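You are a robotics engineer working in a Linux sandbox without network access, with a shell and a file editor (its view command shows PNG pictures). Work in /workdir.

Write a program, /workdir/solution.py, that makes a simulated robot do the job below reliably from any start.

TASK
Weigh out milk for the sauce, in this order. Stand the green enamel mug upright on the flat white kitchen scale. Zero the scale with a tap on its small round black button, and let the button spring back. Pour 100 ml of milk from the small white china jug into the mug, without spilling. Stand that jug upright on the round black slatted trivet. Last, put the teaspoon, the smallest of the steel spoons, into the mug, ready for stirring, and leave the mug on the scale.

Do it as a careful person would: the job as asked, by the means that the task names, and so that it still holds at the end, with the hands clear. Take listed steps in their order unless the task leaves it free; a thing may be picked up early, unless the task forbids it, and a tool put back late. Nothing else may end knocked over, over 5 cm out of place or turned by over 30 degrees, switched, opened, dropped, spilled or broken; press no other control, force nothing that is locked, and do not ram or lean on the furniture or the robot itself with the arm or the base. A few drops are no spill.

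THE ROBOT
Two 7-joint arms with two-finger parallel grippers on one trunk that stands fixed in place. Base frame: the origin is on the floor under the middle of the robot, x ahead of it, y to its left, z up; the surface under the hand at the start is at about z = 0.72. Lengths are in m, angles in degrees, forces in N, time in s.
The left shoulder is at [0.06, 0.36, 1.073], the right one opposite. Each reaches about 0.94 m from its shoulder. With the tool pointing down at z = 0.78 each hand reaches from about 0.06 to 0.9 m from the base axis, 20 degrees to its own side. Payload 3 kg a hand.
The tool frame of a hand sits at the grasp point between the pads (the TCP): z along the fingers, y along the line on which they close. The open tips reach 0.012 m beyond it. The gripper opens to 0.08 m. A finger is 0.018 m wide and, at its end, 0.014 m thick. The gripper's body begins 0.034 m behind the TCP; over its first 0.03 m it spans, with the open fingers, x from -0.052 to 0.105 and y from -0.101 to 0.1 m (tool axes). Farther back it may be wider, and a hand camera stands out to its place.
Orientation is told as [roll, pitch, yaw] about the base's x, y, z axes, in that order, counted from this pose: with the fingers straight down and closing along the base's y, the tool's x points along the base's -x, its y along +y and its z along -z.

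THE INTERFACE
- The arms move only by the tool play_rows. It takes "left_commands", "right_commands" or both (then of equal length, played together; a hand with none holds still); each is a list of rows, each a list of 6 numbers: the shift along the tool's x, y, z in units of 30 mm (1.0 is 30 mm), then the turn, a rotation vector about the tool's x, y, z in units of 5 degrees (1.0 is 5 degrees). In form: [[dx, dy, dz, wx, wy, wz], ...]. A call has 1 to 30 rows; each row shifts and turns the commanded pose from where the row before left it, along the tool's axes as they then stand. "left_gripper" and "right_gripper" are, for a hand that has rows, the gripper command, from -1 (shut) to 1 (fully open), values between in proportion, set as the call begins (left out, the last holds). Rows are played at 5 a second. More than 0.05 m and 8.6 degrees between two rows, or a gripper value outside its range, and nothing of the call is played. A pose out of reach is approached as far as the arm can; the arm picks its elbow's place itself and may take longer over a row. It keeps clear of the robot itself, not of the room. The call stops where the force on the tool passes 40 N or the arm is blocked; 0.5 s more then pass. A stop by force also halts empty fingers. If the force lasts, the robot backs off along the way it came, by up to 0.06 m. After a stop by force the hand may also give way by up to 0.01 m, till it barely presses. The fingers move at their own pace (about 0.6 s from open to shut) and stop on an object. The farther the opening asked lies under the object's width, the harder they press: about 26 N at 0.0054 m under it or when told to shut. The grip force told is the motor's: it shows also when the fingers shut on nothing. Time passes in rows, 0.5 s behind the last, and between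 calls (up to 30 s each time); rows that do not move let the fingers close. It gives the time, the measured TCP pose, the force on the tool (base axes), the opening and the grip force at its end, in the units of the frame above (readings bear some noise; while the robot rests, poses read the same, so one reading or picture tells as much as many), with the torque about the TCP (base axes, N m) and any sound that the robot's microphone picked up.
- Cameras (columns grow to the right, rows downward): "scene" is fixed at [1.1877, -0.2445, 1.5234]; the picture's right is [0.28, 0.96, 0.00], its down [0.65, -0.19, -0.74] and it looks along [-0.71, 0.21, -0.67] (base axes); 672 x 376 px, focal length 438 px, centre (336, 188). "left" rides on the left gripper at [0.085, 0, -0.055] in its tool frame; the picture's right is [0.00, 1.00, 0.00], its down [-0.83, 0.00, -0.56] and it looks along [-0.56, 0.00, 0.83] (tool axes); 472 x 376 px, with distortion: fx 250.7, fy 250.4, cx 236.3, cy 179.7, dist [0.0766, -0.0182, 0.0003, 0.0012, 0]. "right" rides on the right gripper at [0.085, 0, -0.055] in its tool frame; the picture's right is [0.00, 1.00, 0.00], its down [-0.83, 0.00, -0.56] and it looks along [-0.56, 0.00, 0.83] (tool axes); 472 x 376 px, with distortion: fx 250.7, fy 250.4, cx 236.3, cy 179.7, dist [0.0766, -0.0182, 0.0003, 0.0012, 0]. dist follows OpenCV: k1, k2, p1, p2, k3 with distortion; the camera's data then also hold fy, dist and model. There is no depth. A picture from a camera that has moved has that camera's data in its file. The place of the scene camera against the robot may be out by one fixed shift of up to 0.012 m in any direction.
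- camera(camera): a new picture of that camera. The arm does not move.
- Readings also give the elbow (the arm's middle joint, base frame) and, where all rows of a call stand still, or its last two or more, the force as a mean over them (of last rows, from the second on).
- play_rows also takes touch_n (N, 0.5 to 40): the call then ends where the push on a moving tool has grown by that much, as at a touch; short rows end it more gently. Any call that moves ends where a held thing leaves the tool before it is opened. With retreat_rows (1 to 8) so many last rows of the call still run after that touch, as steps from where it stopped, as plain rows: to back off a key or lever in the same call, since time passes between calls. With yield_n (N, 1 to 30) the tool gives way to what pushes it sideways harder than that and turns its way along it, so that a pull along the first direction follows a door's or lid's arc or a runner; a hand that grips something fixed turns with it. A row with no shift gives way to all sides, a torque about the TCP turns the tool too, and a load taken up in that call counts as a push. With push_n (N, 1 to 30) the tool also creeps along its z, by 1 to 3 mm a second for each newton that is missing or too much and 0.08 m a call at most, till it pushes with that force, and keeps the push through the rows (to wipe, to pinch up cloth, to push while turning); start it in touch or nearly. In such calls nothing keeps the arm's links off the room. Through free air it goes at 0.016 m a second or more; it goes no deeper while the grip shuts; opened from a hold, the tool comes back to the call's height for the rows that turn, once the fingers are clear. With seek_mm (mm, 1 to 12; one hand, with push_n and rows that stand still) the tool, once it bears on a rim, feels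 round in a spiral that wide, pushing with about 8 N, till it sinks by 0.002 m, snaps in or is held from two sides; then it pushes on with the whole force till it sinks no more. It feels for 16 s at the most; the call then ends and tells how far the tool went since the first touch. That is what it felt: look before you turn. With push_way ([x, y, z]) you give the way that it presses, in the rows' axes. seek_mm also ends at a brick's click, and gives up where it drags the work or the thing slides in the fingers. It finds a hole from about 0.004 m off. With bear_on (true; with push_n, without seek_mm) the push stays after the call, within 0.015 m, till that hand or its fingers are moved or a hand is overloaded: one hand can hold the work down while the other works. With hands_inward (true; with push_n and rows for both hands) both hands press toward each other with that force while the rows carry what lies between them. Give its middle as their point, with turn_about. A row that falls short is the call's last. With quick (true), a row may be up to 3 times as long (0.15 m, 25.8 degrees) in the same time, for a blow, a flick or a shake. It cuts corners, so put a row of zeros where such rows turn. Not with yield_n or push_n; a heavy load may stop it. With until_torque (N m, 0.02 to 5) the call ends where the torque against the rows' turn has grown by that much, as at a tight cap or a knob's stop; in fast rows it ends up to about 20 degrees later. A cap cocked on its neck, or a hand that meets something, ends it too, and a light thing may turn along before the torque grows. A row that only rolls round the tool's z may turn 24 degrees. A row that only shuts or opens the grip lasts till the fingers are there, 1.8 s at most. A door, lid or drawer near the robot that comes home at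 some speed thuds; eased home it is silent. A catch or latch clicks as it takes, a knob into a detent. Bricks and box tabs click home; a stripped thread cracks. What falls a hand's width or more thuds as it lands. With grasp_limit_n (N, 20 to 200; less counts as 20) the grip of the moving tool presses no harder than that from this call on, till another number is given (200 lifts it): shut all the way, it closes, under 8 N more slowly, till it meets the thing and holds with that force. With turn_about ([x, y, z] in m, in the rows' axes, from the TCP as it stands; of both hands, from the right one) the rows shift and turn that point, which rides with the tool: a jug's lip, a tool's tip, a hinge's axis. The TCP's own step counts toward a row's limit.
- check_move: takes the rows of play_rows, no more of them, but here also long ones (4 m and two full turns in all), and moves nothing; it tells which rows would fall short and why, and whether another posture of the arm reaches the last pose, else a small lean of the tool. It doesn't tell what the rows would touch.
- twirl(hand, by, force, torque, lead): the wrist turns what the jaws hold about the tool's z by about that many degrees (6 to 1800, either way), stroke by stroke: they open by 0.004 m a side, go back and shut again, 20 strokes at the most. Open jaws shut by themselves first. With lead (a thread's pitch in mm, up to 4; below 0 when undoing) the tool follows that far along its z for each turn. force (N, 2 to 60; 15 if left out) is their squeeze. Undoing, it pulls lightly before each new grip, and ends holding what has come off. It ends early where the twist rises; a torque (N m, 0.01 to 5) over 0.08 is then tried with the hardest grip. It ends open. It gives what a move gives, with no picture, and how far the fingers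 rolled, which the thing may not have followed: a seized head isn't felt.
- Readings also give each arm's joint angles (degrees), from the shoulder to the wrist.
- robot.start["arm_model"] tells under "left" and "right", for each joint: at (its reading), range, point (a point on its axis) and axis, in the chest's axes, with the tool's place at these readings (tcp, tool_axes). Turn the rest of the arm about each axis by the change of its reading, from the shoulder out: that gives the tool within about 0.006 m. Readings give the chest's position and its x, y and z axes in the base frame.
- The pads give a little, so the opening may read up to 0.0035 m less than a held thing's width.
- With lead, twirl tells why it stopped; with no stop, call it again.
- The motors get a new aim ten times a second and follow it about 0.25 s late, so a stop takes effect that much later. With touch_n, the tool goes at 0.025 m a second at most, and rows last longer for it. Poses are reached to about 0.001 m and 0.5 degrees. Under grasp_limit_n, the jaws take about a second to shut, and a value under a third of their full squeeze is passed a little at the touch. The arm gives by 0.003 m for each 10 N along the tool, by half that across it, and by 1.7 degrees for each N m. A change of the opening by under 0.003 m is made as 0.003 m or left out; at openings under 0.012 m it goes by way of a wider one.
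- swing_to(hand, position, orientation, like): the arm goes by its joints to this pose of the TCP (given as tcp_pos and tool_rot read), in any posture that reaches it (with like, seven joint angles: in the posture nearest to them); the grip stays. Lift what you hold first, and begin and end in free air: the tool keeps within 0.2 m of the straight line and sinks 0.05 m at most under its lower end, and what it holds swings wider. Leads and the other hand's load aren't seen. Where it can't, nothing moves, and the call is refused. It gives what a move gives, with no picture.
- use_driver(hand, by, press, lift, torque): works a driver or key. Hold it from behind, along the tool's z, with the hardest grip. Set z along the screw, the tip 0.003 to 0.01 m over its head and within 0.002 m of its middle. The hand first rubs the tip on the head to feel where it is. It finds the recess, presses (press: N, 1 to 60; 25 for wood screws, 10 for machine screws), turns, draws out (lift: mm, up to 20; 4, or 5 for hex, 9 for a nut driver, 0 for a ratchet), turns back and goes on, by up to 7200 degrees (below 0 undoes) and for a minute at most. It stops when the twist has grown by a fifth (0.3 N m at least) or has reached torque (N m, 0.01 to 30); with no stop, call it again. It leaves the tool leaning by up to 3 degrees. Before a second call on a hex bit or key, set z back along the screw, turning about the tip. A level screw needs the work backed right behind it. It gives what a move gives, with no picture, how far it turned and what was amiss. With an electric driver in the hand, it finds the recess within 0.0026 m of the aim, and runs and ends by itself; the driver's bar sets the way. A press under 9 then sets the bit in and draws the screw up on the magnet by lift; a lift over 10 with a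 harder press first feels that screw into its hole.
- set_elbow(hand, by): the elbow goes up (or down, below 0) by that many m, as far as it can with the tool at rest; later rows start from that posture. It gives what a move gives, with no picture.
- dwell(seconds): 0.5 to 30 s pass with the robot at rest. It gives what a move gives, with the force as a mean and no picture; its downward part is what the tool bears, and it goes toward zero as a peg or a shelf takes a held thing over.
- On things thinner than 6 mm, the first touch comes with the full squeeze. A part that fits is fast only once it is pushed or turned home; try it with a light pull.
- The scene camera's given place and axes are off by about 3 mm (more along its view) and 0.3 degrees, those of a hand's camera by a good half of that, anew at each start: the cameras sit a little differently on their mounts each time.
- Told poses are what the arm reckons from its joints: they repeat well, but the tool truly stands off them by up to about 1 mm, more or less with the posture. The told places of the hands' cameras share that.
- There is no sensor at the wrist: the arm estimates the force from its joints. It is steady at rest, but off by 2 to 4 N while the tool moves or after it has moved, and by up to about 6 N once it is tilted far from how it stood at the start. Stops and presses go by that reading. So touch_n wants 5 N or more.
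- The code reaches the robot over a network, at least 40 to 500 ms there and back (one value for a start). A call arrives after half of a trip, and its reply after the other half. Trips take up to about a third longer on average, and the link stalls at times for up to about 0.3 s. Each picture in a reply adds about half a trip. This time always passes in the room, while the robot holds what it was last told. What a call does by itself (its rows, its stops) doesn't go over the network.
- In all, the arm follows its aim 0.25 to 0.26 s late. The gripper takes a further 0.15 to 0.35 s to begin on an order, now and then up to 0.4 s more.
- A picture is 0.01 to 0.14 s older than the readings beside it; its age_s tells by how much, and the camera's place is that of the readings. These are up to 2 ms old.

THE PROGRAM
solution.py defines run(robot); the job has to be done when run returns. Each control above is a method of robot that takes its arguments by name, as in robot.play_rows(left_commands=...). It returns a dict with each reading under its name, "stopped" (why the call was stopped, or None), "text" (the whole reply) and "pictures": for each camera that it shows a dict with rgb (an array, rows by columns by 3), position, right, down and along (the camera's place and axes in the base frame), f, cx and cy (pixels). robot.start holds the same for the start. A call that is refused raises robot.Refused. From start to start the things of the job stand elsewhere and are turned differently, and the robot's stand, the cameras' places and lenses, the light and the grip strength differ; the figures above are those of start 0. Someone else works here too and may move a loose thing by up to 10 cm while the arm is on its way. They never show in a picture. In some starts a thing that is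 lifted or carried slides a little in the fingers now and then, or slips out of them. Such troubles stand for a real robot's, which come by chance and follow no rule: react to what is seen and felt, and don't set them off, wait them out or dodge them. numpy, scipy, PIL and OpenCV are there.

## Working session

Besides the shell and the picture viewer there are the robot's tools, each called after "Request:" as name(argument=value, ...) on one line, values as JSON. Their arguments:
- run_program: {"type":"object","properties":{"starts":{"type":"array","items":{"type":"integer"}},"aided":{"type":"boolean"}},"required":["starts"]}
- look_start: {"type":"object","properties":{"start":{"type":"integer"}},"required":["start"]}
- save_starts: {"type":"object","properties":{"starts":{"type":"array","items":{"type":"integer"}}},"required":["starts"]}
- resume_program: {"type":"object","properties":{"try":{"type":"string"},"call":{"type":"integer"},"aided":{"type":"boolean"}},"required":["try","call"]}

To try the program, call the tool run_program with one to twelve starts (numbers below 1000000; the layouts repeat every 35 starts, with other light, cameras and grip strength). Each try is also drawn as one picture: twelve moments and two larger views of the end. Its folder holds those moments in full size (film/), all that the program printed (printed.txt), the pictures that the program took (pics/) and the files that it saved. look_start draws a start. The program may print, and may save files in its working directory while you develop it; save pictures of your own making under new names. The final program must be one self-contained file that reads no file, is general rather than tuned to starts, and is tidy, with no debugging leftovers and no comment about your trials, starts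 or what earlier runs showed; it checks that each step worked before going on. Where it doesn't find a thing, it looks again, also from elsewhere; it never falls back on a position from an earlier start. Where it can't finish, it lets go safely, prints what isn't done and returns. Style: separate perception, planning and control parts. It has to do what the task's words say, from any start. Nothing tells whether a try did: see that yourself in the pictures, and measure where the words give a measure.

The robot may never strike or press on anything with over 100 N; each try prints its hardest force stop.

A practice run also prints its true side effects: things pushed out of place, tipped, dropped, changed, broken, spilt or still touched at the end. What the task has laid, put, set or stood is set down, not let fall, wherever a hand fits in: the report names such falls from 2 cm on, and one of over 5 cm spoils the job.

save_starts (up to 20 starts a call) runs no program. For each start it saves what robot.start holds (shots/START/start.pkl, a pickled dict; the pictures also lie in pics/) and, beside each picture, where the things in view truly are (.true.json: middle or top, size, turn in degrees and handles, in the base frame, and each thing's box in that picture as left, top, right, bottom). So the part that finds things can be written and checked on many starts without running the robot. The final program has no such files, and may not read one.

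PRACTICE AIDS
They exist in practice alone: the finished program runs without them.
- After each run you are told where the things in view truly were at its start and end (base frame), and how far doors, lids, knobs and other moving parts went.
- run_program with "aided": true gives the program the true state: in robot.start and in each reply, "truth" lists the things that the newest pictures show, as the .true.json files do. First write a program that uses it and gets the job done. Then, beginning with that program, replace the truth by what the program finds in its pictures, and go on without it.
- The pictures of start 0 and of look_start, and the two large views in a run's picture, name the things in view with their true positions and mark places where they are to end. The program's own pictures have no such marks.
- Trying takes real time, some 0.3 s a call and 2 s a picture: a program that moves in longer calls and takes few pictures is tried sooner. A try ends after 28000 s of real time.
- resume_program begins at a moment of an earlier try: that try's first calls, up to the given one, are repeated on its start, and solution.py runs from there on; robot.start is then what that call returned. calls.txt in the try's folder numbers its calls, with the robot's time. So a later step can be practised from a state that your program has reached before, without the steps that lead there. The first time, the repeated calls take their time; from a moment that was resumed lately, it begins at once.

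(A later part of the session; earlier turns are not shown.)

```bash
cd /workdir && cat src/c_plan.py
```

```text
# ======================================================================================
# Planning
# ======================================================================================

TRAVEL_HEIGHT = 1.0  # free moves of an empty hand begin and end this high
HOVER = 0.10  # the height over its aim from which a hand takes a close look
CLUTTER_TOP = TABLE + 0.105  # the arm's links stay above this
# Spheres (x, y, z, radius) that enclose a hand and its wrist.
HAND_SPHERES = np.array(
    [(0, y, z, 0.036) for y in (-0.085, -0.043, 0, 0.043, 0.085) for z in (0.055, 0.092)]
    + [(0.035, 0, 0.062, 0.032), (-0.087, 0, 0.06, 0.028), (-0.05, 0, 0.08, 0.016),
       (0, 0.048, 0.008, 0.024), (0, -0.048, 0.008, 0.024), (0, 0, 0.14, 0.06), (0, 0, 0.215, 0.056)])
LINK_RADII = np.array([0.06, 0.055, 0.055, 0.08, 0.065, 0.065, 0.08, 0.07])
ARM_RADII = np.r_[HAND_SPHERES[:, 3], LINK_RADII]
WRIST = len(HAND_SPHERES) - 2  # the first of the spheres behind the gripper

Option = namedtuple("Option", "cost path choice")  # a path of hand poses and what it stands for
Plan = namedtuple("Plan", "cost side path joints choice")
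Grip = namedtuple("Grip", "cost hand opening widths")  # hand pose in the thing's frame; widths that mean a hold
Goal = namedtuple("Goal", "cost poses lets_go", defaults=[True])  # the thing's poses from its arrival on


class Arm:
    """Kinematics of one arm, for many postures (rows of joint angles in radians) at once."""

    def __init__(self, model, chest, chest_axes):
        self.rest = np.radians(model["at"])
        self.low, self.high = np.radians(model["range"]).T
        self.points = np.array(model["point"]) @ chest_axes + chest
        self.spins = np.array(model["axis"]) @ chest_axes
        self.spins /= np.linalg.norm(self.spins, axis=1, keepdims=True)
        self.tcp = np.array(model["tcp"]) @ chest_axes + chest
        self.hand_axes = (np.array(model["tool_axes"]) @ chest_axes).T @ TOOL_AXES
        self.cross = np.array([np.cross(np.eye(3), spin) for spin in self.spins])
        self.shoulder = self.points[1]
        self.outward = np.sign(self.shoulder[1])

    def frames(self, joints):
        """TCP, hand axes, and each joint's point and axis."""
        turn, shift = np.tile(np.eye(3), (len(joints), 1, 1)), np.zeros((len(joints), 3))
        points, spins = np.empty((2, len(joints), 7, 3))
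        for i, cross in enumerate(self.cross):
            points[:, i], spins[:, i] = turn @ self.points[i] + shift, turn @ self.spins[i]
            angle = (joints[:, i] - self.rest[i])[:, None, None]
            turn = turn @ (np.eye(3) + np.sin(angle) * cross + (1 - np.cos(angle)) * (cross @ cross))
            shift = points[:, i] - turn @ self.points[i]
        return turn @ self.tcp + shift, turn @ self.hand_axes, points, spins

    def pose(self, posture):
        tcp, hand, *_ = self.frames(posture[None])
        return pose_from(tcp[0], hand[0])

    def solve(self, joints, poses, rounds, damping):
        """Move each posture toward its pose by the least joint motion; also give the error left."""
        target = axes(poses)
        for _ in range(rounds):
            tcp, hand, points, spins = self.frames(joints)
            twist = Rotation.from_matrix(target @ hand.transpose(0, 2, 1)).as_rotvec()
            error = np.hstack([poses[:, :3] - tcp, 0.3 * twist])
            jacobian = np.concatenate([np.cross(spins, tcp[:, None] - points), 0.3 * spins], 2)
            gram = jacobian.transpose(0, 2, 1) @ jacobian + damping ** 2 * np.eye(6)
            step = (jacobian @ np.linalg.solve(gram, error[..., None]))[..., 0]
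            step *= 0.4 / np.maximum(np.abs(step).max(1, keepdims=True), 0.4)
            joints = np.clip(joints + step, self.low, self.high)
        return joints, np.abs(error).max(1)

    def postures(self, poses):
        """Distinct postures that reach the poses, and the index of the pose that each reaches."""
        seeds = np.radians([(-swivel * 0.8, 20, swivel, 110, forearm, 40, wrist) for swivel, forearm, wrist
                            in product((0, -35, 35, -75, 75), (0, -110, 110), (-140, -45, 50))])
        owner = np.repeat(np.arange(len(poses)), len(seeds))
        joints = np.tile(seeds, (len(poses), 1))
        joints[:, 0] += self.spins[0, 2] * np.radians(bearing((poses[owner, :3] - self.shoulder).T))
        joints, error = self.solve(joints, poses[owner], 20, 0.02)
        joints, owner = joints[error < 1e-3], owner[error < 1e-3]
        keep = np.unique(np.c_[owner, np.round(joints[:, ::2] / 0.5)], axis=0, return_index=True)[1]
        return joints[keep], owner[keep]

    def spheres(self, joints):
        """Centres of the spheres that enclose hand and arm, in the order of ARM_RADII."""
        tcp, hand, points, spins = self.frames(joints)
        elbow, wrist, across = points[:, 3], points[:, 4], 0.07 * spins[:, 5]
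        links = [wrist, wrist + across, wrist - across]
        links += [wrist + share * (elbow - wrist) for share in (0.25, 0.5, 0.75, 1)]
        links.append((elbow + self.shoulder) / 2)
        return np.hstack([tcp[:, None] + HAND_SPHERES[:, :3] @ hand.transpose(0, 2, 1), np.stack(links, 1)])

    def entry(self, pose):
        """Where a path to the pose begins: high above it, at an easy distance from the shoulder."""
        distance = flat_distance(pose, self.shoulder)
        outward = (np.clip(distance, 0.38, 0.74) - distance) * heading(bearing(pose[:3] - self.shoulder))
        return at_height(pose, max(pose[2], TRAVEL_HEIGHT)) + np.r_[outward, 0, 0, 0]

    def stretch(self, poses):
        """Least distance from the shoulder to the wrist with the hand at these poses."""
        up = axes(poses)[..., 2]
        gap = self.shoulder - poses[..., :3] - 0.207 * up
        along = (gap * up).sum(-1)
        return np.hypot(along, np.linalg.norm(gap - along[..., None] * up, axis=-1) - 0.088)

    def strain(self, joints, others):
        """Cost of postures: joint limits, a straight elbow, and nearness to room and other arm."""
        def excess(value, free, span):
            return np.maximum(0, (value - free) / span) ** 2

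        centres = self.spheres(joints)
        links, elbow = centres[:, -len(LINK_RADII):], centres[:, -2]
        slack = np.degrees(np.minimum(joints - self.low, self.high - joints).min(1))
        gap = (np.linalg.norm(centres[:, 4::2, None] - others, axis=3)
               - ARM_RADII[4::2, None] - ARM_RADII).min((1, 2))
        beside = centres[:, WRIST:] - self.shoulder * [1, -1, 1]
        beside[..., 2] = np.maximum(beside[..., 2], 0)
        pillar_gap = (np.linalg.norm(beside, axis=2) - ARM_RADII[WRIST:]).min(1)  # to the other arm's base axis
        side = elbow[:, 1] * self.outward
        return (excess(-slack, -18, 5) + excess(-np.degrees(joints[:, 3]), -55, 8)
                + excess(-(links[..., 2] - LINK_RADII).min(1), -CLUTTER_TOP - 0.02, 0.007)
                + excess(-gap, -0.04, 0.012) + excess(-pillar_gap, -0.18, 0.013) + excess(side, 0.52, 0.035)
                + excess(-side - np.maximum(elbow[:, 0], 0), -0.26, 0.03)
                + 0.3 * excess(np.abs(side - abs(self.shoulder[1])), 0, 0.2)
                + excess(-elbow[:, 2], -self.shoulder[2] - 0.06, 0.04))


def leg_steps(paths, step=0.05, turn=12.0):
    change = np.abs(np.diff(paths, axis=-2))
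    steps = np.maximum(np.linalg.norm(change[..., :3], axis=-1) / step, change[..., 3:].max(-1) / turn)
    return np.maximum(1, np.ceil(steps.reshape(-1, steps.shape[-1]).max(0))).astype(int)


class Planner:
    """Chooses grips, paths and postures for the two arms."""

    MAX_STRETCH = 0.7155
    MAX_STRAIN = 9.0

    def __init__(self, start):
        chest, chest_axes = np.array(start["chest position"]), np.array(start["chest axes"])
        self.arms = {side: Arm(start["arm_model"][side], chest, chest_axes) for side in SIDES}
        self.shoulders = [arm.shoulder for arm in self.arms.values()]
        self.failures = []  # plans that came to nothing; others like them cost more
        self.parks = {side: self.rank(side, [Option(0, np.array([self.park_pose(side)] * 2), None)],
                                      np.full((len(ARM_RADII), 3), 9.0))[0] for side in SIDES}

    def park_pose(self, side):
        outward = self.arms[side].outward
        return make_pose((0.36, 0.45 * outward, 1.13), roll=-20 * outward, pitch=14)

    def parked_other(self, side):
        other = other_side(side)
        return self.arms[other].spheres(self.parks[other].joints[:1])[0]

    def rank(self, side, options, others=None, joints=None, limit=40):
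        """The options that the arm can follow, best first, each with its postures on the way.

        With joints the paths go on from that posture; otherwise the first posture is chosen too.
        """
        arm = self.arms[side]
        others = self.parked_other(side) if others is None else others
        if not options:
            return []
        paths = np.array([option.path for option in options])
        stretch = arm.stretch(paths[:, 1:]).max(1)
        costs = np.array([option.cost for option in options], float)
        for aim in (failure.path[1] for failure in self.failures if failure.side == side):
            apart = np.linalg.norm(paths[:, 1, :3] - aim[:3], axis=1) / 0.03
            costs += 4 * np.exp(-apart ** 2 - (angle_between(aim, paths[:, 1]) / 30) ** 2)
        order = np.argsort(costs + 150 * np.maximum(0, stretch - 0.70))
        order = order[stretch[order] < self.MAX_STRETCH]
        for first in range(0, min(len(order), 8 * limit), limit):
            batch = order[first:first + limit]
            if joints is None:
                start, owner = arm.postures(paths[batch, 0])
            else:
                start, owner = np.tile(joints, (len(batch), 1)), np.arange(len(batch))
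            owner, strain, tracks = self._follow(arm, start, batch[owner], paths, others, joints is None)
            plans = {}
            for i in np.argsort(costs[owner] + strain):
                option = options[owner[i]]
                plans.setdefault(owner[i], Plan(costs[owner[i]] + strain[i], side, option.path, tracks[i], option.choice))
            if plans:
                return list(plans.values())
        return []

    def _follow(self, arm, joints, owner, paths, others, free_start):
        """Track the paths as the robot does and keep the postures that get through."""
        if not len(owner):
            return owner, np.zeros(0), None
        worst = arm.strain(joints, others)
        allowed = np.full(len(owner), self.MAX_STRAIN) if free_start else np.maximum(self.MAX_STRAIN, worst + 2)
        tracks = joints[:, None]
        for leg, steps in enumerate(leg_steps(paths[np.unique(owner)])):
            for share in np.arange(1, steps + 1) / steps:
                poses = paths[owner, leg] * (1 - share) + paths[owner, leg + 1] * share
                joints, error = arm.solve(joints, poses, 3, 0.005)
                worst = np.maximum(worst, arm.strain(joints, others))
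                keep = (error < 0.002) & (worst < allowed)
                joints, owner, worst, allowed, tracks = (a[keep] for a in (joints, owner, worst, allowed, tracks))
                if not len(owner):
                    return owner, worst, None
            tracks = np.hstack([tracks, joints[:, None]])
        return owner, worst, tracks

    def swings(self, side, start, end, others):
        """The postures through which an arm gets to the end, directly or by a detour; none if it cannot."""
        arm = self.arms[side]
        if self._can_swing(arm, [start, end], others):
            return [end]
        shifts = [(0, 0, 0.12), (0.1, 0, 0.2), (0, 0.2 * arm.outward, 0)]
        for share, shift in product((0.5, 0.7, 0.3), shifts):
            between = start + share * (end - start)
            between = arm.solve(between[None], arm.pose(between)[None] + np.r_[shift, 0, 0, 0], 8, 0.02)[0][0]
            if self._can_swing(arm, [start, between, end], others):
                return [between, end]
        return []

    @staticmethod
    def _can_swing(arm, postures, others):
        """Whether the straight ways between the postures stay high and clear of the other arm."""
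        centres = arm.spheres(np.vstack([np.linspace(a, b, 15) for a, b in zip(postures, postures[1:])]))
        gaps = np.linalg.norm(centres[:, :, None] - others, axis=3) - ARM_RADII[:, None] - ARM_RADII
        lowest = (centres[..., 2] - ARM_RADII).min(1)
        return (gaps.min() > 0.01 and lowest.min() > min(CLUTTER_TOP + 0.08, lowest[[0, -1]].min() - 0.01)
                and (np.abs(centres[..., 1]) + ARM_RADII).max() < 0.76)

    def _carries(self, side, kind, thing, hold, goals, relief):
        """Options for carrying a thing to a goal, and for rising from there if it is let go."""
        for goal in goals:
            ending = list(compose(np.array(goal.poses), hold))
            ending += [self.arms[side].entry(ending[-1])] * goal.lets_go
            for cost, way in carrying_ways(kind, thing, goal.poses[0], relief):
                yield Option(goal.cost + cost, [*compose(way, hold), *ending], goal)

    def hauls(self, kind, thing, grips, goals, relief):
        """Plans, for either arm, for taking a thing from where it lies to one of the goals."""
        plans, grasps = [], [compose(thing, grip.hand) for grip in grips]
        for side, arm in self.arms.items():
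            approaches = [Option(grip.cost, np.array([arm.entry(grasp), raised(grasp, HOVER), grasp]), grip)
                          for grip, grasp in zip(grips, grasps)]
            options = []
            for approach in self.rank(side, approaches, limit=80)[:12 if kind == "mug" else 5]:
                grip = approach.choice
                options += [Option(grip.cost + cost, unwrapped([*approach.path, *path]), grip)
                            for cost, path, _ in self._carries(side, kind, thing, grip.hand, goals(side, grip.hand), relief)]
            plans += self.rank(side, options)
        return sorted(plans, key=lambda plan: plan.cost)

    def stopovers(self, onward, thing, relief):
        """Goals on the bare table from which the onward plans exist, each at the cost of those."""
        def remoteness(spot):
            return flat_distance(spot, thing) + 3 * max(flat_distance(spot, arm.shoulder) for arm in self.arms.values())

        spots, goals = [], []
        for spot in sorted(relief.free_spots(0.085), key=remoteness):
            if len(spots) < 4 and len(goals) < 8 and all(flat_distance(spot, other) > 0.1 for other in spots):
                spots.append(spot)
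                for yaw in range(0, 360, 60):
                    goals += [standing_goal(spot, yaw, plan.cost) for plan in onward(make_pose(spot, yaw=yaw))[:1]]
        return goals

    def deliver(self, side, kind, hand, hold, joints, goals, relief):
        """Plans for taking a thing that is in the hand to one of the goals."""
        options = [option._replace(path=unwrapped([hand, *option.path]))
                   for option in self._carries(side, kind, compose(hand, invert(hold)), hold, goals, relief)]
        return self.rank(side, options, joints=joints)

    def look(self, side, target, turns, distance, best_slant):
        """Plans for a view of the target from above."""
        toward = bearing(target - self.arms[side].shoulder)
        options = []
        for turn, slant in product(turns, (10, 25, 40, 52)):
            pose = view_pose(target, toward + turn, slant, distance)
            pose = at_height(pose, max(pose[2], CLUTTER_TOP + 0.075))
            cost = abs(turn) / 80 + abs(slant - best_slant) / 30
            options.append(Option(cost, np.array([self.arms[side].entry(pose), pose]), None))
        return self.rank(side, options)

    def watch(self, pour, scale, mug):
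        """Plans for the other hand to see the display, unhidden, and the mug all through a pour."""
        side, pourer = other_side(pour.side), self.arms[pour.side]
        tracks = pourer.spheres(pour.joints[-len(POUR_TILTS) - 1:])
        blockers = np.vstack([tracks.reshape(-1, 3), to_world(mug, [(0, 0, 0.02), (0, 0, 0.06), (0.055, 0, 0.045)])])
        radii = np.r_[np.tile(ARM_RADII, len(tracks)), 0.047, 0.049, 0.027]
        display = to_world(scale, SCALE_DISPLAY)
        corners = to_world(scale, SCALE_DISPLAY + np.array(list(product((-1, 1), (-1, 1), (0,)))) * [*DISPLAY_HALF, 0])
        options = []
        for around, slant, distance in product(range(0, 360, 15), (20, 30, 40, 50, 58), (0.17, 0.21, 0.25, 0.30)):
            back = heading(around) * np.sin(np.radians(slant)) + UP * np.cos(np.radians(slant))
            rays = (display + distance * back - corners)[:, None]
            offsets = blockers - corners[:, None]
            nearest = np.clip((offsets * rays).sum(2) / (rays ** 2).sum(2), 0, 1)[..., None] * rays
            view_gap = (np.linalg.norm(offsets - nearest, axis=2) - radii).min()
            if view_gap < 0.004:
                continue
            for spin, aside in product(range(0, 360, 45), (0, 20)):
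                pose = view_pose(display, around + 180, slant, distance, spin, aside)
                mug_cut = out_of_picture(pose, mug[:3] + 0.02 * UP)
                centres = to_world(pose, HAND_SPHERES[:, :3])
                gap = (np.linalg.norm(centres[:, None] - blockers, axis=2) - radii - HAND_SPHERES[:, 3:]).min()
                lowest = (centres[:, 2] - HAND_SPHERES[:, 3]).min()
                if gap > 0.03 and lowest > CLUTTER_TOP and tilt_of(pose) < 72 and mug_cut < 0.25:
                    away = pose + np.r_[0.07 * heading(bearing(pose[:3] - mug[:3])) + 0.07 * UP, 0, 0, 0]
                    cost = (12 * distance / np.cos(np.radians(slant)) + 40 * max(0, 0.06 - gap)
                            + 60 * max(0, 0.015 - view_gap) + tilt_of(pose) / 60 + 4 * mug_cut)
                    options.append(Option(cost, np.array([self.arms[side].entry(away), away, pose]), None))
        arm = self.arms[side]
        return [plan for plan in self.rank(side, options, tracks[0])
                if (np.linalg.norm(arm.spheres(plan.joints[-1:])[0][:, None] - blockers, axis=2)
                    - radii - ARM_RADII[:, None]).min() > 0.02]

    def tap(self, side, scale, relief):
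        """Plans for pressing the scale's button with the shut fingertips."""
        button = to_world(scale, SCALE_BUTTON)
        toward = bearing(button - self.arms[side].shoulder)
        options = []
        for yaw, pitch, roll in product(range(-180, 180, 10), (-14, 0, 14, 28), (-18, -11, 0, 11, 18)):
            pose = make_pose((0, 0, 0), roll, pitch, yaw)
            tip = np.array([0.006 * np.sign(pitch), -0.008 * np.sign(roll), -FINGER_REACH])
            pose[:3] = button - axes(pose) @ tip
            gap = relief.gap(to_world(raised(pose, -0.003), HAND_BODY))
            cost = (abs(wrap(yaw - toward)) / 120 + abs(pitch) / 20 + abs(roll) / 20
                    + 150 * max(0, 0.012 - gap) + 400 * max(0, -gap))
            options.append(Option(cost, np.array([self.arms[side].entry(pose), pose]), None))
        return self.rank(side, options)


def other_side(side):
    return SIDES[1 - SIDES.index(side)]


def view_pose(target, yaw, slant, distance, spin=0, aside=0):
    """Hand pose whose camera sees the target along a line slanted from the vertical toward yaw.

    The camera is spun about that line, and tipped so that the target shows aside of the fingers.
    """
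    line = axes(make_pose((0, 0, 0), pitch=-slant, yaw=yaw))
    hand = line @ axes(make_pose((0, 0, 0), pitch=CAMERA_SLANT - aside, yaw=spin))
    return pose_from(target + distance * line[:, 2] - hand @ CAMERA_PLACE, hand)


def out_of_picture(pose, point):
    """How far, in focal lengths, a point lies outside the middle of the picture that a hand takes."""
    down, right, back = to_world(invert(compose(pose, make_pose(CAMERA_PLACE, pitch=-CAMERA_SLANT))), point)
    return max(0, down / back - 0.5, -down / back - 0.35, abs(right / back) - 0.65)


def carrying_ways(kind, thing, arrival, relief):
    """Costs and poses of the ways that keep a thing just clear of what it passes, turning it either way round."""
    shortest = wrap(arrival[5] - thing[5])
    for turn in (shortest, shortest - 360 * np.sign(shortest)):
        if abs(turn) < 335:
            turning = np.linspace(thing, np.r_[arrival[:5], thing[5] + turn], Relief.ROUTE_LEGS + 1)
            lowest = (axes(turning)[:, 2] @ SOLIDS[kind].T).min(1, keepdims=True)
            for cost, points in relief.routes(kind, tuple(thing[:3]), tuple(arrival[:3])):
                yield cost + abs(turn) / 150, np.c_[points - lowest * UP, turning[:, 3:]]


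def crowding(relief, hand, opening, fingers=True):
    """Cost of a hand pose for coming near the things around it."""
    points = np.vstack([HAND_BODY, finger_points(opening)]) if fingers else HAND_BODY
    gap = relief.gap(to_world(hand, points))
    return 100 * max(0, 0.008 - gap) + 400 * max(0, -gap)


def mug_grips(mug, relief):
    """Pinches of the mug's wall from above, away from the handle."""
    grips = []
    for around, quarter, pitch in product(range(60, 301, 30), (-90, 90), (0, -20, 20, -33, 33, -42, 42)):
        depth = np.interp(abs(pitch), (20, 42), (0.016, 0.006))
        hand = make_pose((MUG_WALL - 0.001) * heading(around) + (MUG_HEIGHT - depth) * UP, 0, pitch, around + quarter)
        cost = (pitch / 17) ** 2 + crowding(relief, compose(mug, hand), 0.04)
        grips.append(Grip(cost, hand, 0.04, (0.0015, 0.009)))
    return grips


def jug_grips(jug, relief):
    """The neck from above, with the camera over the handle; the jug hangs under this grip."""
    return [Grip(0, make_pose((0, 0, 0.0865)), FULL_OPENING, (0.057, 0.0625))]


def any_jug_grips(jug, relief):
    neck = jug_grips(jug, relief)[0]
    hands = [make_pose(neck.hand[:3], 0, pitch, facing) for pitch, facing in product((0, -18, 18), (0, 180))]
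    return [neck._replace(hand=hand, cost=abs(hand[4]) / 12 + hand[5] / 180) for hand in hands]


def spoon_grips(spoon, relief, places=(-0.044, -0.036), leans=(0, 10, 20, 30)):
    """Pinches across the spoon's handle at the given places, with both fingertips reaching below it."""
    grips, opening = [], 0.028
    for x, lean, facing, roll in product(places, leans, (0, 180), (0, -8, 8, -15, 15)):
        hand = make_pose((x - FINGER_REACH * np.sin(np.radians(lean)), 0, 0), roll, -lean * np.cos(np.radians(facing)), facing)
        hand[2] = 0.0005 - to_world(hand, finger_points(opening))[:, 2].min()
        if np.interp(x, *SPOON_PROFILE.T[::2]) > 0.0025 + 0.03 * abs(np.sin(np.radians(roll))):
            cost = (abs(lean - 15) / 25 + abs(roll) / 6 + 20 * abs(x - places[0]) + 0.8 * (facing == 0)
                    + crowding(relief, compose(spoon, hand), opening, False))
            grips.append(Grip(cost, hand, opening, (0.0005, 0.012)))
    return grips


def any_spoon_grips(spoon, relief):
    return spoon_grips(spoon, relief, (-0.01, -0.04, 0.012), (-30, -20, -10, 0, 10, 20, 30))


# The grips that serve the job, and those that will do for shifting a thing on the table.
GRIPS = {"mug": (mug_grips, mug_grips), "jug": (jug_grips, any_jug_grips), "spoon": (spoon_grips, any_spoon_grips)}


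def standing_goal(position, yaw, cost=0.0):
    return Goal(cost, [make_pose(position + 0.025 * UP, yaw=yaw), make_pose(position, yaw=yaw)])


def mug_goals(scale, shoulders):
    """On the pan within reach of a pour, with the handle away from the button and from the jug's side."""
    place = to_world(scale, SCALE_PAN - [0.008, 0, 0])
    shoulder = min(shoulders, key=lambda point: flat_distance(point, place))
    place += np.clip(flat_distance(shoulder, place) - 0.79, 0, 0.022) * heading(bearing(shoulder - place))
    return [standing_goal(place, scale[5] + turn, abs(turn - 120) / 60) for turn in (105, 120, 135)]


def trivet_goals(trivet):
    return [standing_goal(trivet[:3] + TRIVET_HEIGHT * UP, yaw) for yaw in range(0, 360, 20)]


POUR_TILTS = (22, 30, 38, 46, 56, 66, 76)
MAX_TILT = 82


def pour_pose(mug, yaw, tilt, hold):
    """The jug's pose with its lip over the mug, as low as jug and hand can go without touching."""
    pose = make_pose((0, 0, 0), pitch=tilt, yaw=yaw)
    lip = mug[:3] - np.interp(tilt, (22, 40), (0.002, 0.017)) * heading(yaw)
    pose[:3] = lip - axes(pose) @ JUG_LIP
    points = to_world(pose, np.vstack([SOLIDS["jug"], to_world(hold, np.vstack([HAND_BODY, finger_points(0.06)]))]))
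    outside = np.maximum(0, flat_distance(points.T, mug) - MUG_RIM - 0.005)
    return raised(pose, (mug[2] + MUG_HEIGHT + 0.011 - 2 * outside - points[:, 2]).max())


def pour_goals(mug, hold, shoulder):
    """Pours in the direction of the shoulder, which keeps the wrist within reach."""
    home = bearing(shoulder - mug[:3])
    goals = []
    for aside in range(-60, 61, 12):
        yaw = home + aside
        if abs(wrap(yaw + 180 - mug[5])) > 45:
            inward = np.clip(flat_distance(mug, shoulder) - 0.77, 0, 0.1) * heading(home)
            ready = make_pose(mug[:3] + inward + (MUG_HEIGHT + 0.022) * UP, yaw=yaw)
            goals.append(Goal((aside / 40) ** 2, [ready] + [pour_pose(mug, yaw, t, hold) for t in POUR_TILTS], False))
    return goals


def spoon_goals(mug, hold):
    """Bowl down at the mug's bottom, handle slanting up over the opposite side of the rim."""
    goals = []
    hand = to_world(hold, np.vstack([HAND_BODY, finger_points(0.024)]))
    for slope in (56, 62, 68, 74):
        pose = make_pose((0, 0, 0), pitch=slope)
        points = to_world(pose, SOLIDS["spoon"])
        sunk = points[points[:, 2] < points[:, 2].min() + MUG_HEIGHT]
        room = np.sqrt((MUG_WALL - 0.007) ** 2 - sunk[:, 1] ** 2)
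        pose[:3] = (room - sunk[:, 0]).min(), 0, MUG_FLOOR + 0.002 - points[:, 2].min()
        around = to_world(pose, hand)
        gap = np.hypot(np.hypot(around[:, 0], around[:, 1]) - MUG_WALL, np.maximum(0, around[:, 2] - MUG_HEIGHT)).min()
        if gap > 0.009:
            inside = (slope - 56) / 12 + 100 * max(0, 0.015 - gap)
            for yaw in range(0, 360, 20):
                rest = compose(make_pose(mug[:3], yaw=yaw), pose)
                above = rest + np.r_[-0.022 * heading(yaw) + (MUG_HEIGHT + 0.012) * UP, 0, 0, 0]
                goals.append(Goal(inside, [above, rest]))
    return goals[:36]
```

```bash
cd /workdir && cat src/b2_relief.py src/b3_display.py src/b4_scene.py src/d1_rig.py
```

```text
class Relief:
    """Heights of what stands on the table, and where its top is bare."""

    CELL = 0.005
    CORNER = np.array([0.1, -0.8])
    SHAPE = (200, 320)
    CLEARANCE = 0.02  # under what is carried
    ROUTE_LEGS = 10
    places = np.dstack([*(np.indices(SHAPE) * CELL + CORNER[:, None, None]), np.zeros(SHAPE)])

    def __init__(self, heights, clear):
        self.heights, self.clear = heights, clear

    @classmethod
    def cells(cls, points):
        index = np.round((np.asarray(points)[..., :2] - cls.CORNER) / cls.CELL).astype(int)
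        return tuple(np.moveaxis(np.clip(index, 0, np.array(cls.SHAPE) - 1), -1, 0))

    def with_things(self, things):
        """A copy that also holds the given things, with sloping margins around everything."""
        heights, clear = self.heights.copy(), self.clear.copy()
        for kind, pose in sorted(things.items(), key=lambda item: item[1][2]):
            local = (self.places - pose[:3] * [1, 1, 0]) @ axes(make_pose((0, 0, 0), yaw=pose[5]))
            for x, radius, top in FOOTPRINTS[kind]:
                inside = np.hypot(local[..., 0] - x, local[..., 1]) < radius
                heights[inside], clear[inside] = pose[2] + top, False
        offsets = np.hypot(*(np.indices((9, 9)) - 4)) * self.CELL
        return Relief(ndimage.grey_dilation(heights, structure=-4 * np.maximum(0, offsets - 0.003)), clear)

    def gap(self, points):
        """Least height of the points over what is under them."""
        return (points[:, 2] - self.heights[self.cells(points)]).min()

    @cache
    def floor(self, kind):
        """The height at which a thing, turned any way, can be carried over each cell."""
        tops = np.maximum(self.heights, TABLE + 0.03 * ~ndimage.binary_closing(self.clear, iterations=2))
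        spans = [(2 * round(radius / self.CELL) + 1, height) for radius, height in UNDERSIDES[kind]]
        return self.CLEARANCE + np.max([cv2.dilate(tops, cv2.getStructuringElement(cv2.MORPH_ELLIPSE, (span, span)))
                                        - height for span, height in spans], 0)

    @cache
    def routes(self, kind, start, end):
        """Costs and waypoints of the straight way, and of a bent one if that stays lower and over bare table."""
        shares, way = np.linspace(0, 1, 4 * self.ROUTE_LEGS + 1)[:, None], np.subtract(end, start)
        routes = []
        for bend in (0, -0.12, 0.12, -0.25, 0.25, -0.4, 0.4):
            line = start + shares * way + bend * np.sin(np.pi * shares) * np.cross(UP, way)
            line[:, 2] = ndimage.maximum_filter1d(self.floor(kind)[self.cells(line)], 9)
            cost = 20 * (line[:, 2].mean() - TABLE) + 1 - self.clear[self.cells(line)].mean() + abs(bend)
            routes.append((cost, line[::4]))
        return [routes[i] for i in {0, np.argmin([cost for cost, _ in routes])}]

    def free_spots(self, radius):
        """Places on a coarse grid with bare table all around."""
        room = ndimage.distance_transform_edt(ndimage.binary_closing(self.clear)) * self.CELL
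        return self.places[::8, ::8][room[::8, ::8] > radius] + TABLE * UP


class Carver:
    """Builds the relief of the clutter: the space through which no view sees bare table."""

    LEVELS = TABLE + np.arange(0.0, 0.091, 0.01)

    def __init__(self, views, things):
        ground = Relief.places + TABLE * UP
        shown = sum(view.sample(view.tones, ground)[..., 3] > 0.999 for view in views)
        bare = sum(view.sample(view.wood * view.tones[..., 3], ground) > 0.5 for view in views)
        broad = ndimage.binary_opening(bare > 0.74 * shown, iterations=5)
        parts = ndimage.label(broad)[0]
        largest = np.argwhere(parts == np.bincount(parts[broad], minlength=1).argmax())
        hull = cv2.convexHull(largest[:, ::-1].astype(np.int32))
        self.top = cv2.fillConvexPoly(np.zeros(Relief.SHAPE, np.uint8), hull, 1) > 0
        self.inland = ndimage.binary_erosion(np.maximum.accumulate(self.top), iterations=8, border_value=1)
        self.free, self.filled = np.zeros((2, len(self.LEVELS), *Relief.SHAPE))
        for view in views:
            self.add(view, things)

    def add(self, view, things):
        verdicts = view.verdicts(things)
        for free, filled, z in zip(self.free, self.filled, self.LEVELS):
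            points = Relief.places + z * UP
            behind = view.origin + (points - view.origin) * (view.origin[2] - TABLE) / max(view.origin[2] - z, 0.01)
            votes = view.sample(verdicts, points)
            free += votes < -0.9
            filled += (votes > 0.1) & self.inland[Relief.cells(behind)]

    def relief(self):
        solid = (self.filled > 1 + 3 * self.free) & self.inland
        heights = np.where(solid, self.LEVELS[:, None, None] + 0.01, TABLE).max(0)
        heights = ndimage.grey_opening(heights, 3)
        return Relief(heights, self.top & (self.filled[0] <= 1.5 * self.free[0]) & (heights <= TABLE))


class Display:
    """Reads the scale by matching its display against drawings of all the numbers it may show."""

    VALUES = np.arange(-20, 400)
    PIXEL, SHAPE, LEEWAY = 0.0005, (44, 112), 11
    UNIT, BASELINE = 0.000217, -26  # of the glyphs' coordinates
    TEXT_WIDTH = 0.0515  # longer texts are shrunk to this
    # Each glyph's width and its strokes, as x, y, x, y, ...
    GLYPHS = {
        "0": (55.6, [28, 64, 41, 57, 45, 34, 41, 12, 28, 5, 15, 12, 11, 34, 15, 57, 28, 64]),
        "1": (55.6, [12, 51, 30, 63], [30, 63, 30, 6], [11, 5, 48, 5]),
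        "2": (55.6, [11, 52, 17, 61, 28, 64, 39, 60, 43, 50, 38, 38, 25, 27, 14, 16, 10, 6], [10, 5, 47, 5]),
        "3": (55.6, [11, 53, 17, 61, 28, 64, 39, 61, 43, 51, 38, 41, 24, 36],
              [24, 35, 39, 31, 45, 20, 39, 8, 28, 5, 16, 8, 10, 17]),
        "4": (55.6, [39, 5, 39, 64], [36, 63, 7, 20], [7, 19, 50, 19]),
        "5": (55.6, [45, 63, 15, 63], [15, 63, 13, 35], [13, 35, 29, 41, 41, 36, 45, 23, 40, 9, 28, 5, 16, 8, 11, 15]),
        "6": (55.6, [43, 57, 30, 64, 17, 58, 11, 40, 11, 25, 16, 10, 29, 5, 41, 10, 45, 22, 41, 35, 29, 40, 12, 31]),
        "7": (55.6, [9, 63, 45, 63], [45, 62, 32, 40, 24, 21, 22, 5]),
        "8": (55.6, [28, 37, 15, 42, 12, 52, 17, 62, 28, 65, 39, 62, 44, 52, 41, 42, 28, 37],
              [28, 36, 14, 31, 10, 20, 15, 8, 28, 4, 41, 8, 46, 20, 42, 31, 28, 36]),
        "9": (55.6, [12, 12, 26, 5, 39, 11, 45, 29, 45, 44, 39, 59, 27, 64, 15, 59, 10, 46, 15, 33, 26, 28, 44, 37]),
        "g": (61.1, [46, 36, 28, 49, 15, 42, 11, 27, 15, 12, 28, 5, 46, 18],
              [48, 48, 48, 24, 47, 1, 43, -11, 31, -16, 19, -14, 14, -8]),
        "-": (33.3, [10, 26, 24, 26]),
        " ": (27.8,),
    }

    def __init__(self):
        curves = {sign: [CubicSpline(np.linspace(0, 1, len(s) // 2), np.reshape(s, (-1, 2)))(np.linspace(0, 1, 30))
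                         for s in strokes] for sign, (_, *strokes) in self.GLYPHS.items()}
        self.patterns = self._normalised(np.array([self._drawing(f"{value} g", curves) for value in self.VALUES]))

    def _drawing(self, text, curves):
        canvas = np.zeros(np.multiply(self.SHAPE, 4), np.uint8)
        width = sum(self.GLYPHS[sign][0] for sign in text)
        zoom = min(self.UNIT, self.TEXT_WIDTH / width) * 4 / self.PIXEL
        pen = np.array([-width / 2, self.BASELINE])
        for sign in text:
            lines = [(pen + curve) * [zoom, -zoom] + np.divide(canvas.shape[::-1], 2) for curve in curves[sign]]
            cv2.polylines(canvas, [line.astype(np.int32) for line in lines], False, 255, round(12 * zoom))
            pen[0] += self.GLYPHS[sign][0]
        small = cv2.resize(canvas, self.SHAPE[::-1], interpolation=cv2.INTER_AREA)
        return cv2.GaussianBlur(small.astype(np.float32), (0, 0), 1.3)

    @staticmethod
    def _normalised(images):
        rows = images.reshape(-1, images.shape[-2] * images.shape[-1])
        rows = rows - rows.mean(1, keepdims=True)
        return rows / np.maximum(np.linalg.norm(rows, axis=1, keepdims=True), 1e-6)

    def read(self, view, scale):
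        """The grams shown, or None if the display is not legible."""
        shape = np.add(self.SHAPE, 2 * self.LEEWAY)
        down, right = (np.indices(shape) - (shape[:, None, None] - 1) / 2) * self.PIXEL
        grey = view.sample(view.rgb, to_world(scale, SCALE_DISPLAY + np.dstack([-down, -right, 0 * down]))).mean(2)
        ink = 1 - grey / np.maximum(ndimage.grey_closing(grey, 13), 1)
        windows = self._normalised(np.lib.stride_tricks.sliding_window_view(ink, self.SHAPE))
        scores = (windows @ self.patterns.T).max(0)
        return int(self.VALUES[scores.argmax()]) if scores.max() > 0.85 else None


class Scene:
    """What is known about the things of the job and the clutter around them."""

    # Least scores at which a fit is believed where the thing is expected, at which it is believed
    # anywhere else, and at which no better one is sought.
    LIKELY = {"mug": 0.36, "jug": 0.45, "spoon": 0.5, "scale": 0.5, "trivet": 0.5}
    CLEAR = {"mug": 0.45, "jug": 0.55, "spoon": 0.58, "scale": 0.6, "trivet": 0.62}
    SURE = {"mug": 0.5, "jug": 0.7, "spoon": 0.72, "scale": 0.7, "trivet": 0.65}
    GLIMPSED = {"mug": 0.2, "scale": 0.42, "trivet": 0.38}  # the same for a part that shows where it should
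    BASES = {"scale": SCALE_HEIGHT, "trivet": TRIVET_HEIGHT}

    def __init__(self):
        self.things = {}
        self.missing = ["scale", "trivet", "mug", "jug", "spoon"]
        self.carver = None

    def find_missing(self, views, bars):
        """Search the whole table for the missing things."""
        for kind in list(self.missing):
            self._adopt(kind, self._search(kind, views), bars[kind])
        if not self.missing and self.carver is None:
            self.carver = Carver(views, self.things)

    def track(self, kind, view):
        """Find a thing again at or near its last place; if the view does not show it, it is missing."""
        last = self.things[kind]
        sighting = refit(kind, view, last)
        if sighting.score < self.SURE[kind]:
            nearby = self._search(kind, [view], centre=last[:2], half=(0.16, 0.16), count=4)
            sighting = nearby if nearby.score > sighting.score + 0.04 else sighting
        bars = self.LIKELY if flat_distance(sighting.pose, last) < 0.02 else self.CLEAR
        return self._adopt(kind, sighting, bars[kind])

    def in_place(self, kind, view):
        """Whether a thing is still at its place, going by the part in view; None if that is too small."""
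        here, elsewhere, part = glimpse(kind, view, self.things[kind])
        return bool(here > max(self.GLIMPSED[kind], elsewhere - 0.04)) if part > 0.15 else None

    def carries(self, base, pose):
        """Whether something at this pose stands on the scale or the trivet."""
        return any(flat_distance(pose, to_world(self.things[base], [x, 0, 0])) < radius - 0.01
                   for x, radius, _ in FOOTPRINTS[base])

    def relief(self, without=None):
        return self.carver.relief().with_things({kind: pose for kind, pose in self.things.items() if kind != without})

    def _search(self, kind, views, **box):
        """The best fit of a thing on the bare table within a box, or on the scale or the trivet."""
        sightings = [search(kind, views, **box)]
        for base, height in self.BASES.items():
            if kind in SOLIDS and base in self.things:
                on_base = search(kind, views, TABLE + height, self.things[base][:2], (0.09, 0.09), 4)
                sightings = [sighting for sighting in sightings if not self.carries(base, sighting.pose)]
                sightings.append(on_base if self.carries(base, on_base.pose) else UNSEEN)
        return best_of(sightings)

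    def _adopt(self, kind, sighting, bar):
        self.missing = [other for other in self.missing if other != kind]
        if sighting.score >= bar:
            self.things[kind] = sighting.pose
        else:
            self.missing.append(kind)
        return sighting.score >= bar


# ======================================================================================
# Control
# ======================================================================================

class Rig:
    """The robot's controls in terms of hand poses."""

    ROW_TIME = 0.2
    MAX_ROWS = 30

    def __init__(self, robot):
        self.robot = robot
        self.readings = dict(robot.start)
        self.aims = {side: self.pose(side) for side in SIDES}

    def pose(self, side):
        return np.r_[self.readings[f"{side}_tcp_pos"], self.readings[f"{side}_tool_rot"]]

    def joints(self, side):
        return np.radians(self.readings[f"{side}_joint angles"])

    def width(self, side):
        return self.readings[f"{side}_gripper_width"]

    def time(self):
        return self.readings["t"]

    def _call(self, control, **arguments):
        reply = getattr(self.robot, control)(**arguments)
        self.readings.update(reply)
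        return reply

    def picture(self, side):
        return self._call("camera", camera=side)["pictures"][side]

    def wait(self, seconds):
        self._call("dwell", seconds=seconds)

    def swing(self, side, pose, joints):
        """Go by the joints to a pose in the given posture; tell whether the hand got there."""
        try:
            self._call("swing_to", hand=side, position=pose[:3].tolist(), orientation=wrap(pose[3:]).tolist(),
                       like=np.degrees(joints).tolist())
        except self.robot.Refused:
            return False
        self.aims[side] = self.pose(side)
        return np.linalg.norm(self.aims[side][:3] - pose[:3]) < 0.01

    def set_opening(self, side, opening):
        self._call("play_rows", **{f"{side}_commands": [[0.0] * 6] * 4, f"{side}_gripper": self._order(opening)})
        return self.width(side)

    def move(self, side, *poses, speed=0.2, spin=40.0, opening=None, flowing=False, **guards):
        """Go through the poses, easing into and out of each leg unless flowing; tell whether it ran to its end."""
        if opening is not None:
            guards[f"{side}_gripper"] = self._order(opening)
        path = unwrapped([self.aims[side], *poses])
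        calls = [[]]
        for stretch in [path] if flowing else zip(path, path[1:]):
            for leg in self._legs(stretch, speed, spin):
                if len(calls[-1]) + len(leg) > self.MAX_ROWS:
                    calls.append([])
                calls[-1] += leg
        return all(self._play(side, steps, guards) for steps in calls)

    def tap(self, side, depth, force):
        """Go down slowly till the push has grown by the force, and back off in the same call."""
        sinks = [*np.arange(0.001, depth, 0.001), depth - 0.008, depth - 0.016]
        self._play(side, [raised(self.aims[side], -sink) for sink in sinks], {"touch_n": force, "retreat_rows": 2})

    def _legs(self, path, speed, spin):
        change = np.diff(path, axis=0)
        times = np.maximum(np.linalg.norm(change[:, :3], axis=1) / speed, np.abs(change[:, 3:]).sum(1) / spin) + 1e-6
        pose_at = interp1d(np.r_[0, np.cumsum(times)] / times.sum(), path, axis=0, fill_value="extrapolate")
        rows = times.sum() / self.ROW_TIME
        parts = max(1, int(np.ceil(rows / (self.MAX_ROWS - 3))))
        count = int(np.ceil(rows / parts)) + (2 if rows > 1.5 else 1)
        pace = np.minimum(np.minimum(np.arange(count), np.arange(count)[::-1]) + 1, 3)
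        shares = np.cumsum(pace) / pace.sum()
        return [list(pose_at((part + shares) / parts)) for part in range(parts)]

    def _play(self, side, steps, guards):
        rows = []
        for before, after in zip([self.aims[side]] + steps, steps):
            tool = axes(before) @ TOOL_AXES
            turn = Rotation.from_matrix(tool.T @ axes(after) @ TOOL_AXES).as_rotvec(degrees=True)
            rows.append(np.r_[(after[:3] - before[:3]) @ tool / 0.03, turn / 5].tolist())
        stopped = self._call("play_rows", **{f"{side}_commands": rows}, **guards)["stopped"]
        reached = self.pose(side)
        miss, skew = np.linalg.norm(reached[:3] - steps[-1][:3]), angle_between(reached, steps[-1])
        self.aims[side] = reached if stopped or miss > 0.0035 or skew > 1.5 else steps[-1]
        return not stopped and miss < 0.008 and skew < 4

    @staticmethod
    def _order(opening):
        return float(np.clip(2 * opening / FULL_OPENING - 1, -1, 1))
```

```bash
cd /workdir && cat src/d2_work.py
```

```text
# A thing in a hand. Hold is the hand's pose in the thing's frame, and looks is that pose as the
# camera has it; origin is where the thing was taken from.
Load = namedtuple("Load", "side kind grip hold looks origin")
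GENTLE = 0.04  # m/s at which things are lifted and lowered


class Worker:
    """Looks for things, takes them, carries them and sets them down, checking each move."""

    # Poses of the left hand, mirrored for the right one, from which the table is searched.
    STATIONS = [(0.45, 0.14, 1.06, 6, 22, 0), (0.56, 0.28, 1.02, 0, 30, 0), (0.42, 0.46, 1.02, 0, 38, 0),
                (0.38, 0.16, 1.02, 0, 40, -30)]
    EASY = 6.5  # a haul that costs more is weighed against one with a stopover

    def __init__(self, robot):
        self.rig, self.planner, self.scene = Rig(robot), Planner(robot.start), Scene()
        self.things = self.scene.things
        self.load = None
        self.camera_offsets, self.first_views = {}, []

    # Looking

    def calibrate(self):
        """Find where the hands' cameras truly sit; the pictures of the start then serve as first views."""
        for side in SIDES:
            picture, hand = self.rig.robot.start["pictures"][side], self.rig.pose(side)
            self.park(side)
            self.camera_offsets[side] = camera_offset(picture, hand, self.rig.picture(side))
            self.first_views.append(View(picture, hand, FULL_OPENING, self.camera_offsets[side]))

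    def _view_of(self, side, picture):
        return View(picture, self.rig.pose(side), self.rig.width(side), self.camera_offsets[side])

    def view(self, side):
        """A new view from a hand, less what the load and the other arm hide."""
        view = self._view_of(side, self.rig.picture(side))
        view.hide({self.load.kind: self._carried()} if self.load else {}, zip(self._spheres(other_side(side)), ARM_RADII))
        return view

    def views_of(self, target, distance=0.24, slant=10):
        """Go to one view of the target after another, for as long as more are asked for."""
        self.free_hands()
        side = min(SIDES, key=lambda side: flat_distance(target, self.planner.arms[side].shoulder))
        for turns in ((0, -25, 25), (45, 70), (-45, -70)):
            plans = self.planner.look(side, target, turns, distance, slant)
            if plans:
                plan = plans[0]
                if not near(self.rig.aims[side], plan.path[-1], 0.015, 5):
                    plan = self.enter(plans)
                    self.rig.move(side, plan.path[-1], opening=FULL_OPENING)
                yield self.view(side)
                self.planner.failures.append(plan)

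    def find_missing(self):
        """Look for what is missing: around its last place, then over the whole table from more and more sides."""
        for kind in [kind for kind in self.things if kind in self.scene.missing]:
            any(self.scene.track(kind, view) for view in self.views_of(self.things[kind][:3], 0.3))
        if not self.scene.missing:
            return
        views, self.first_views = self.first_views, []
        for side in SIDES:
            self.park(side)
        views += [self.view(side) for side in SIDES]
        for station in self.STATIONS:
            for side, arm in self.planner.arms.items():
                self.rig.move(side, np.multiply(station, [1, arm.outward, 1, arm.outward, 1, arm.outward]))
                views.append(self.view(side))
                self.rig.move(side, self.planner.park_pose(side))
            self.scene.find_missing(views, Scene.LIKELY if station is self.STATIONS[-1] else Scene.CLEAR)
            if not self.scene.missing:
                return
        raise Unfinished("cannot find the " + " or the ".join(self.scene.missing))

    def confirm(self, kind, *views, expected=None, turn=14):
        """Make sure that a thing is where it was thought to be, and refine its pose."""
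        expected = self.things[kind] if expected is None else expected
        if not any(self.scene.track(kind, view) for view in views):
            raise Setback(f"the {kind} is not in view")
        if not near(self.things[kind], expected, 0.014, turn):
            raise Setback(f"the {kind} is not where it was")

    def recheck(self, kind, views):
        """Make sure that a thing has not been moved, as far as the views show it."""
        doubts = []
        for view in views:
            in_place = self.scene.in_place(kind, view)
            if in_place:
                return
            if in_place is not None:
                doubts.append(view)
        if doubts:
            self.confirm(kind, *doubts)

    def both_views(self, side):
        """A view from this hand and, if it is asked for, one from the other."""
        return map(self.view, (side, other_side(side)))

    # Moving an empty hand

    def _spheres(self, side):
        return self.planner.arms[side].spheres(self.rig.joints(side)[None])[0]

    def _rise(self, side):
        pose = self.rig.aims[side]
        if pose[2] < TRAVEL_HEIGHT - 0.01:
            self.rig.move(side, at_height(pose, min(pose[2] + HOVER, TRAVEL_HEIGHT)), self.planner.arms[side].entry(pose))

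    def _swing(self, plan):
        """Swing to the start of a plan; tell whether the arm got there."""
        side = plan.side
        postures = self.planner.swings(side, self.rig.joints(side), plan.joints[0], self._spheres(other_side(side)))
        poses = [self.planner.arms[side].pose(posture) for posture in postures[:-1]] + [plan.path[0]]
        return bool(postures) and all(self.rig.swing(side, *stop) for stop in zip(poses, postures))

    def park(self, side):
        park = self.planner.parks[side]
        if np.abs(self.rig.joints(side) - park.joints[0]).max() > 0.15:
            self._rise(side)
            if not self._swing(park):
                hand = self.rig.aims[side]
                self.rig.move(side, np.r_[park.path[0][:2], hand[2:]])
                if not self.rig.swing(side, park.path[0], park.joints[0]):
                    self.rig.move(side, park.path[0])

    def enter(self, plans):
        """Swing to the start of the first plan that can be reached, and give that plan."""
        for plan in plans[:24]:
            if not self.load:
                self.park(other_side(plan.side))
            self._rise(plan.side)
            if self._swing(plan):
                return plan
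            self.park(plan.side)
            if self._swing(plan):
                return plan
            self.planner.failures.append(plan)
        raise Setback("the arms find no way there")

    # Handling things

    def bring(self, kind, goals, suits=lambda plan: True):
        """Bring a thing to the start of one of its goals, by way of a stopover if need be; give the plan."""
        relief = self.scene.relief(without=kind)
        proper_grips, any_grips = GRIPS[kind]

        def onward(thing):
            return self.planner.hauls(kind, thing, proper_grips(thing, relief), goals, relief)

        if self.load:
            plan = self._carry(goals, suits)
            if plan:
                return plan
            self.set_aside(self.planner.stopovers(onward, self._carried(), relief))
        thing = self.things[kind]
        plans = onward(thing)
        if not plans or plans[0].cost > self.EASY:
            stops = self.planner.stopovers(onward, thing, relief)
            detours = self.planner.hauls(kind, thing, any_grips(thing, relief), lambda *_: stops, relief)
            if detours and (not plans or detours[0].cost + 2 < plans[0].cost):
                self._pick(kind, detours)
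                self.set_aside(stops)
                plans = onward(self.things[kind])
        self._pick(kind, plans)
        plan = self._carry(goals, suits)
        if not plan:
            raise Setback(f"the {kind} has to be taken anew")
        return plan

    def _pick(self, kind, plans):
        plan = self.enter(plans)
        side, grip, planned = plan.side, plan.choice, self.things[kind]
        self.planner.failures.append(plan)  # till the fingers hold the thing
        for height, speed in ((HOVER, 0.2), (0.035, 0.1)):
            above = raised(compose(self.things[kind], grip.hand), height)
            arrived = self.rig.move(side, above, speed=speed, opening=grip.opening)
            self.confirm(kind, self.view(side), expected=planned, turn=30)
            if not arrived:
                raise Setback(f"the hand did not get to the {kind}")
        grasp = compose(self.things[kind], grip.hand)
        self.rig.move(side, grasp, speed=0.025, touch_n=8)
        if not (near(self.rig.pose(side), grasp, 0.004, 3)
                and grip.widths[0] <= self.rig.set_opening(side, 0) <= grip.widths[1]):
            self._let_go(side, grip.opening)
            raise Setback(f"the fingers missed the {kind}")
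        self.planner.failures.pop()
        looks = fit_hold(kind, self.view(side), self.rig.pose(side), grip.hand, 0.02)
        self.load = Load(side, kind, grip, grip.hand, looks.pose if looks.score > Scene.LIKELY[kind] else grip.hand,
                         self.things[kind])
        self.move_load(raised(grasp, Relief.CLEARANCE))

    def _carried(self):
        return compose(self.rig.pose(self.load.side), invert(self.load.hold))

    def move_load(self, *poses, speed=GENTLE, spin=35):
        """Move the hand with its load, make sure that the load came along, and see how it sits now."""
        side, kind, grip, hold, looks, _ = self.load
        arrived = self.rig.move(side, *poses, speed=speed, spin=spin, flowing=True)
        if not arrived:
            self.rig.wait(1.0)
        view = self._view_of(side, self.rig.picture(side))
        self.things[kind] = self._carried()
        if self.rig.width(side) < 0.6 * grip.widths[0]:
            self.release(at_height(make_pose(self.things[kind][:3], yaw=self.things[kind][5]), TABLE), grip.opening)
            self.scene.missing.append(kind)
            raise Setback(f"the {kind} slipped out")
        seen = fit_hold(kind, view, self.rig.pose(side), looks, 0.15)
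        if seen.score > Scene.LIKELY[kind]:
            self.load = self.load._replace(hold=compose(compose(hold, invert(looks)), seen.pose), looks=seen.pose)
        if not arrived:
            raise Setback(f"the {kind} did not get through")

    def holds_well(self):
        return near(self.load.hold, self.load.grip.hand, 0.009, 7)

    def _carry(self, goals, suits=lambda plan: True):
        """Carry the load to the start of a goal, planning anew whenever it slides; give the plan, if any."""
        for _ in range(6):
            side, kind, _, hold, *_ = self.load
            plans = self.planner.deliver(side, kind, self.rig.aims[side], hold, self.rig.joints(side),
                                         goals(side, hold), self.scene.relief(without=kind))
            plan = next(filter(suits, plans), None)
            if not plan:
                break
            lift, *route, arrival = plan.path[1:Relief.ROUTE_LEGS + 3]
            for poses, speed in (([lift], GENTLE), (route, 2 * GENTLE), ([arrival], GENTLE)):
                if not near(poses[-1], self.rig.aims[side], 0.003, 1):
                    self.move_load(*poses, speed=speed)
                if not near(self.load.hold, hold, 0.002, 2):
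                    break
            else:
                return plan
        return None

    def free_hands(self):
        if self.load:
            self.set_aside()

    def set_aside(self, stops=()):
        """Stand the load on the bare table: at one of the stops, or else near where it came from."""
        side, kind, *_, origin = self.load
        spots = sorted(self.scene.relief(without=kind).free_spots(0.07), key=lambda spot: flat_distance(spot, origin))
        anywhere = [standing_goal(spot, origin[5] + turn, 10 * flat_distance(spot, origin))
                    for spot, turn in product(spots[:36:3], range(0, 360, 45))]
        plan = self._carry(lambda *_: stops) or self._carry(lambda *_: anywhere)
        if not plan:
            self.move_load(self.planner.arms[side].entry(self.rig.aims[side]))
            plan = self._carry(lambda *_: anywhere)
        if not plan:
            raise Unfinished(f"there is no place for the {kind}")
        self.set_down(plan.choice.poses[-1])

    def stand_on(self, base, kind, goals):
        """Stand a thing on the scale or the trivet, after a last look that it is still there."""
        plan = self.bring(kind, lambda *_: goals)
        self.recheck(base, self.both_views(plan.side))
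        self.set_down(plan.choice.poses[-1])

    def set_down(self, rest):
        """Lower the load till it stands, let go, and see that it stands there."""
        side, kind, grip, hold, *_ = self.load
        self.rig.move(side, compose(raised(rest, 0.012), hold), speed=0.025, touch_n=8)
        self.rig.move(side, compose(raised(rest, -0.003 if kind == "spoon" else -0.009), hold), speed=0.008, touch_n=6)
        self.release(rest, grip.opening)
        view = self.view(side)
        self.confirm(kind, view)
        self.scene.carver.add(view, self.things)

    def release(self, rest, opening):
        side, self.things[self.load.kind] = self.load.side, rest
        self.load = None
        self._let_go(side, opening)

    def _let_go(self, side, opening):
        self.rig.set_opening(side, opening)
        clear = compose(self.rig.aims[side], make_pose(0.035 * UP))
        self.rig.move(side, clear, raised(clear, HOVER - 0.035), speed=0.08)
```

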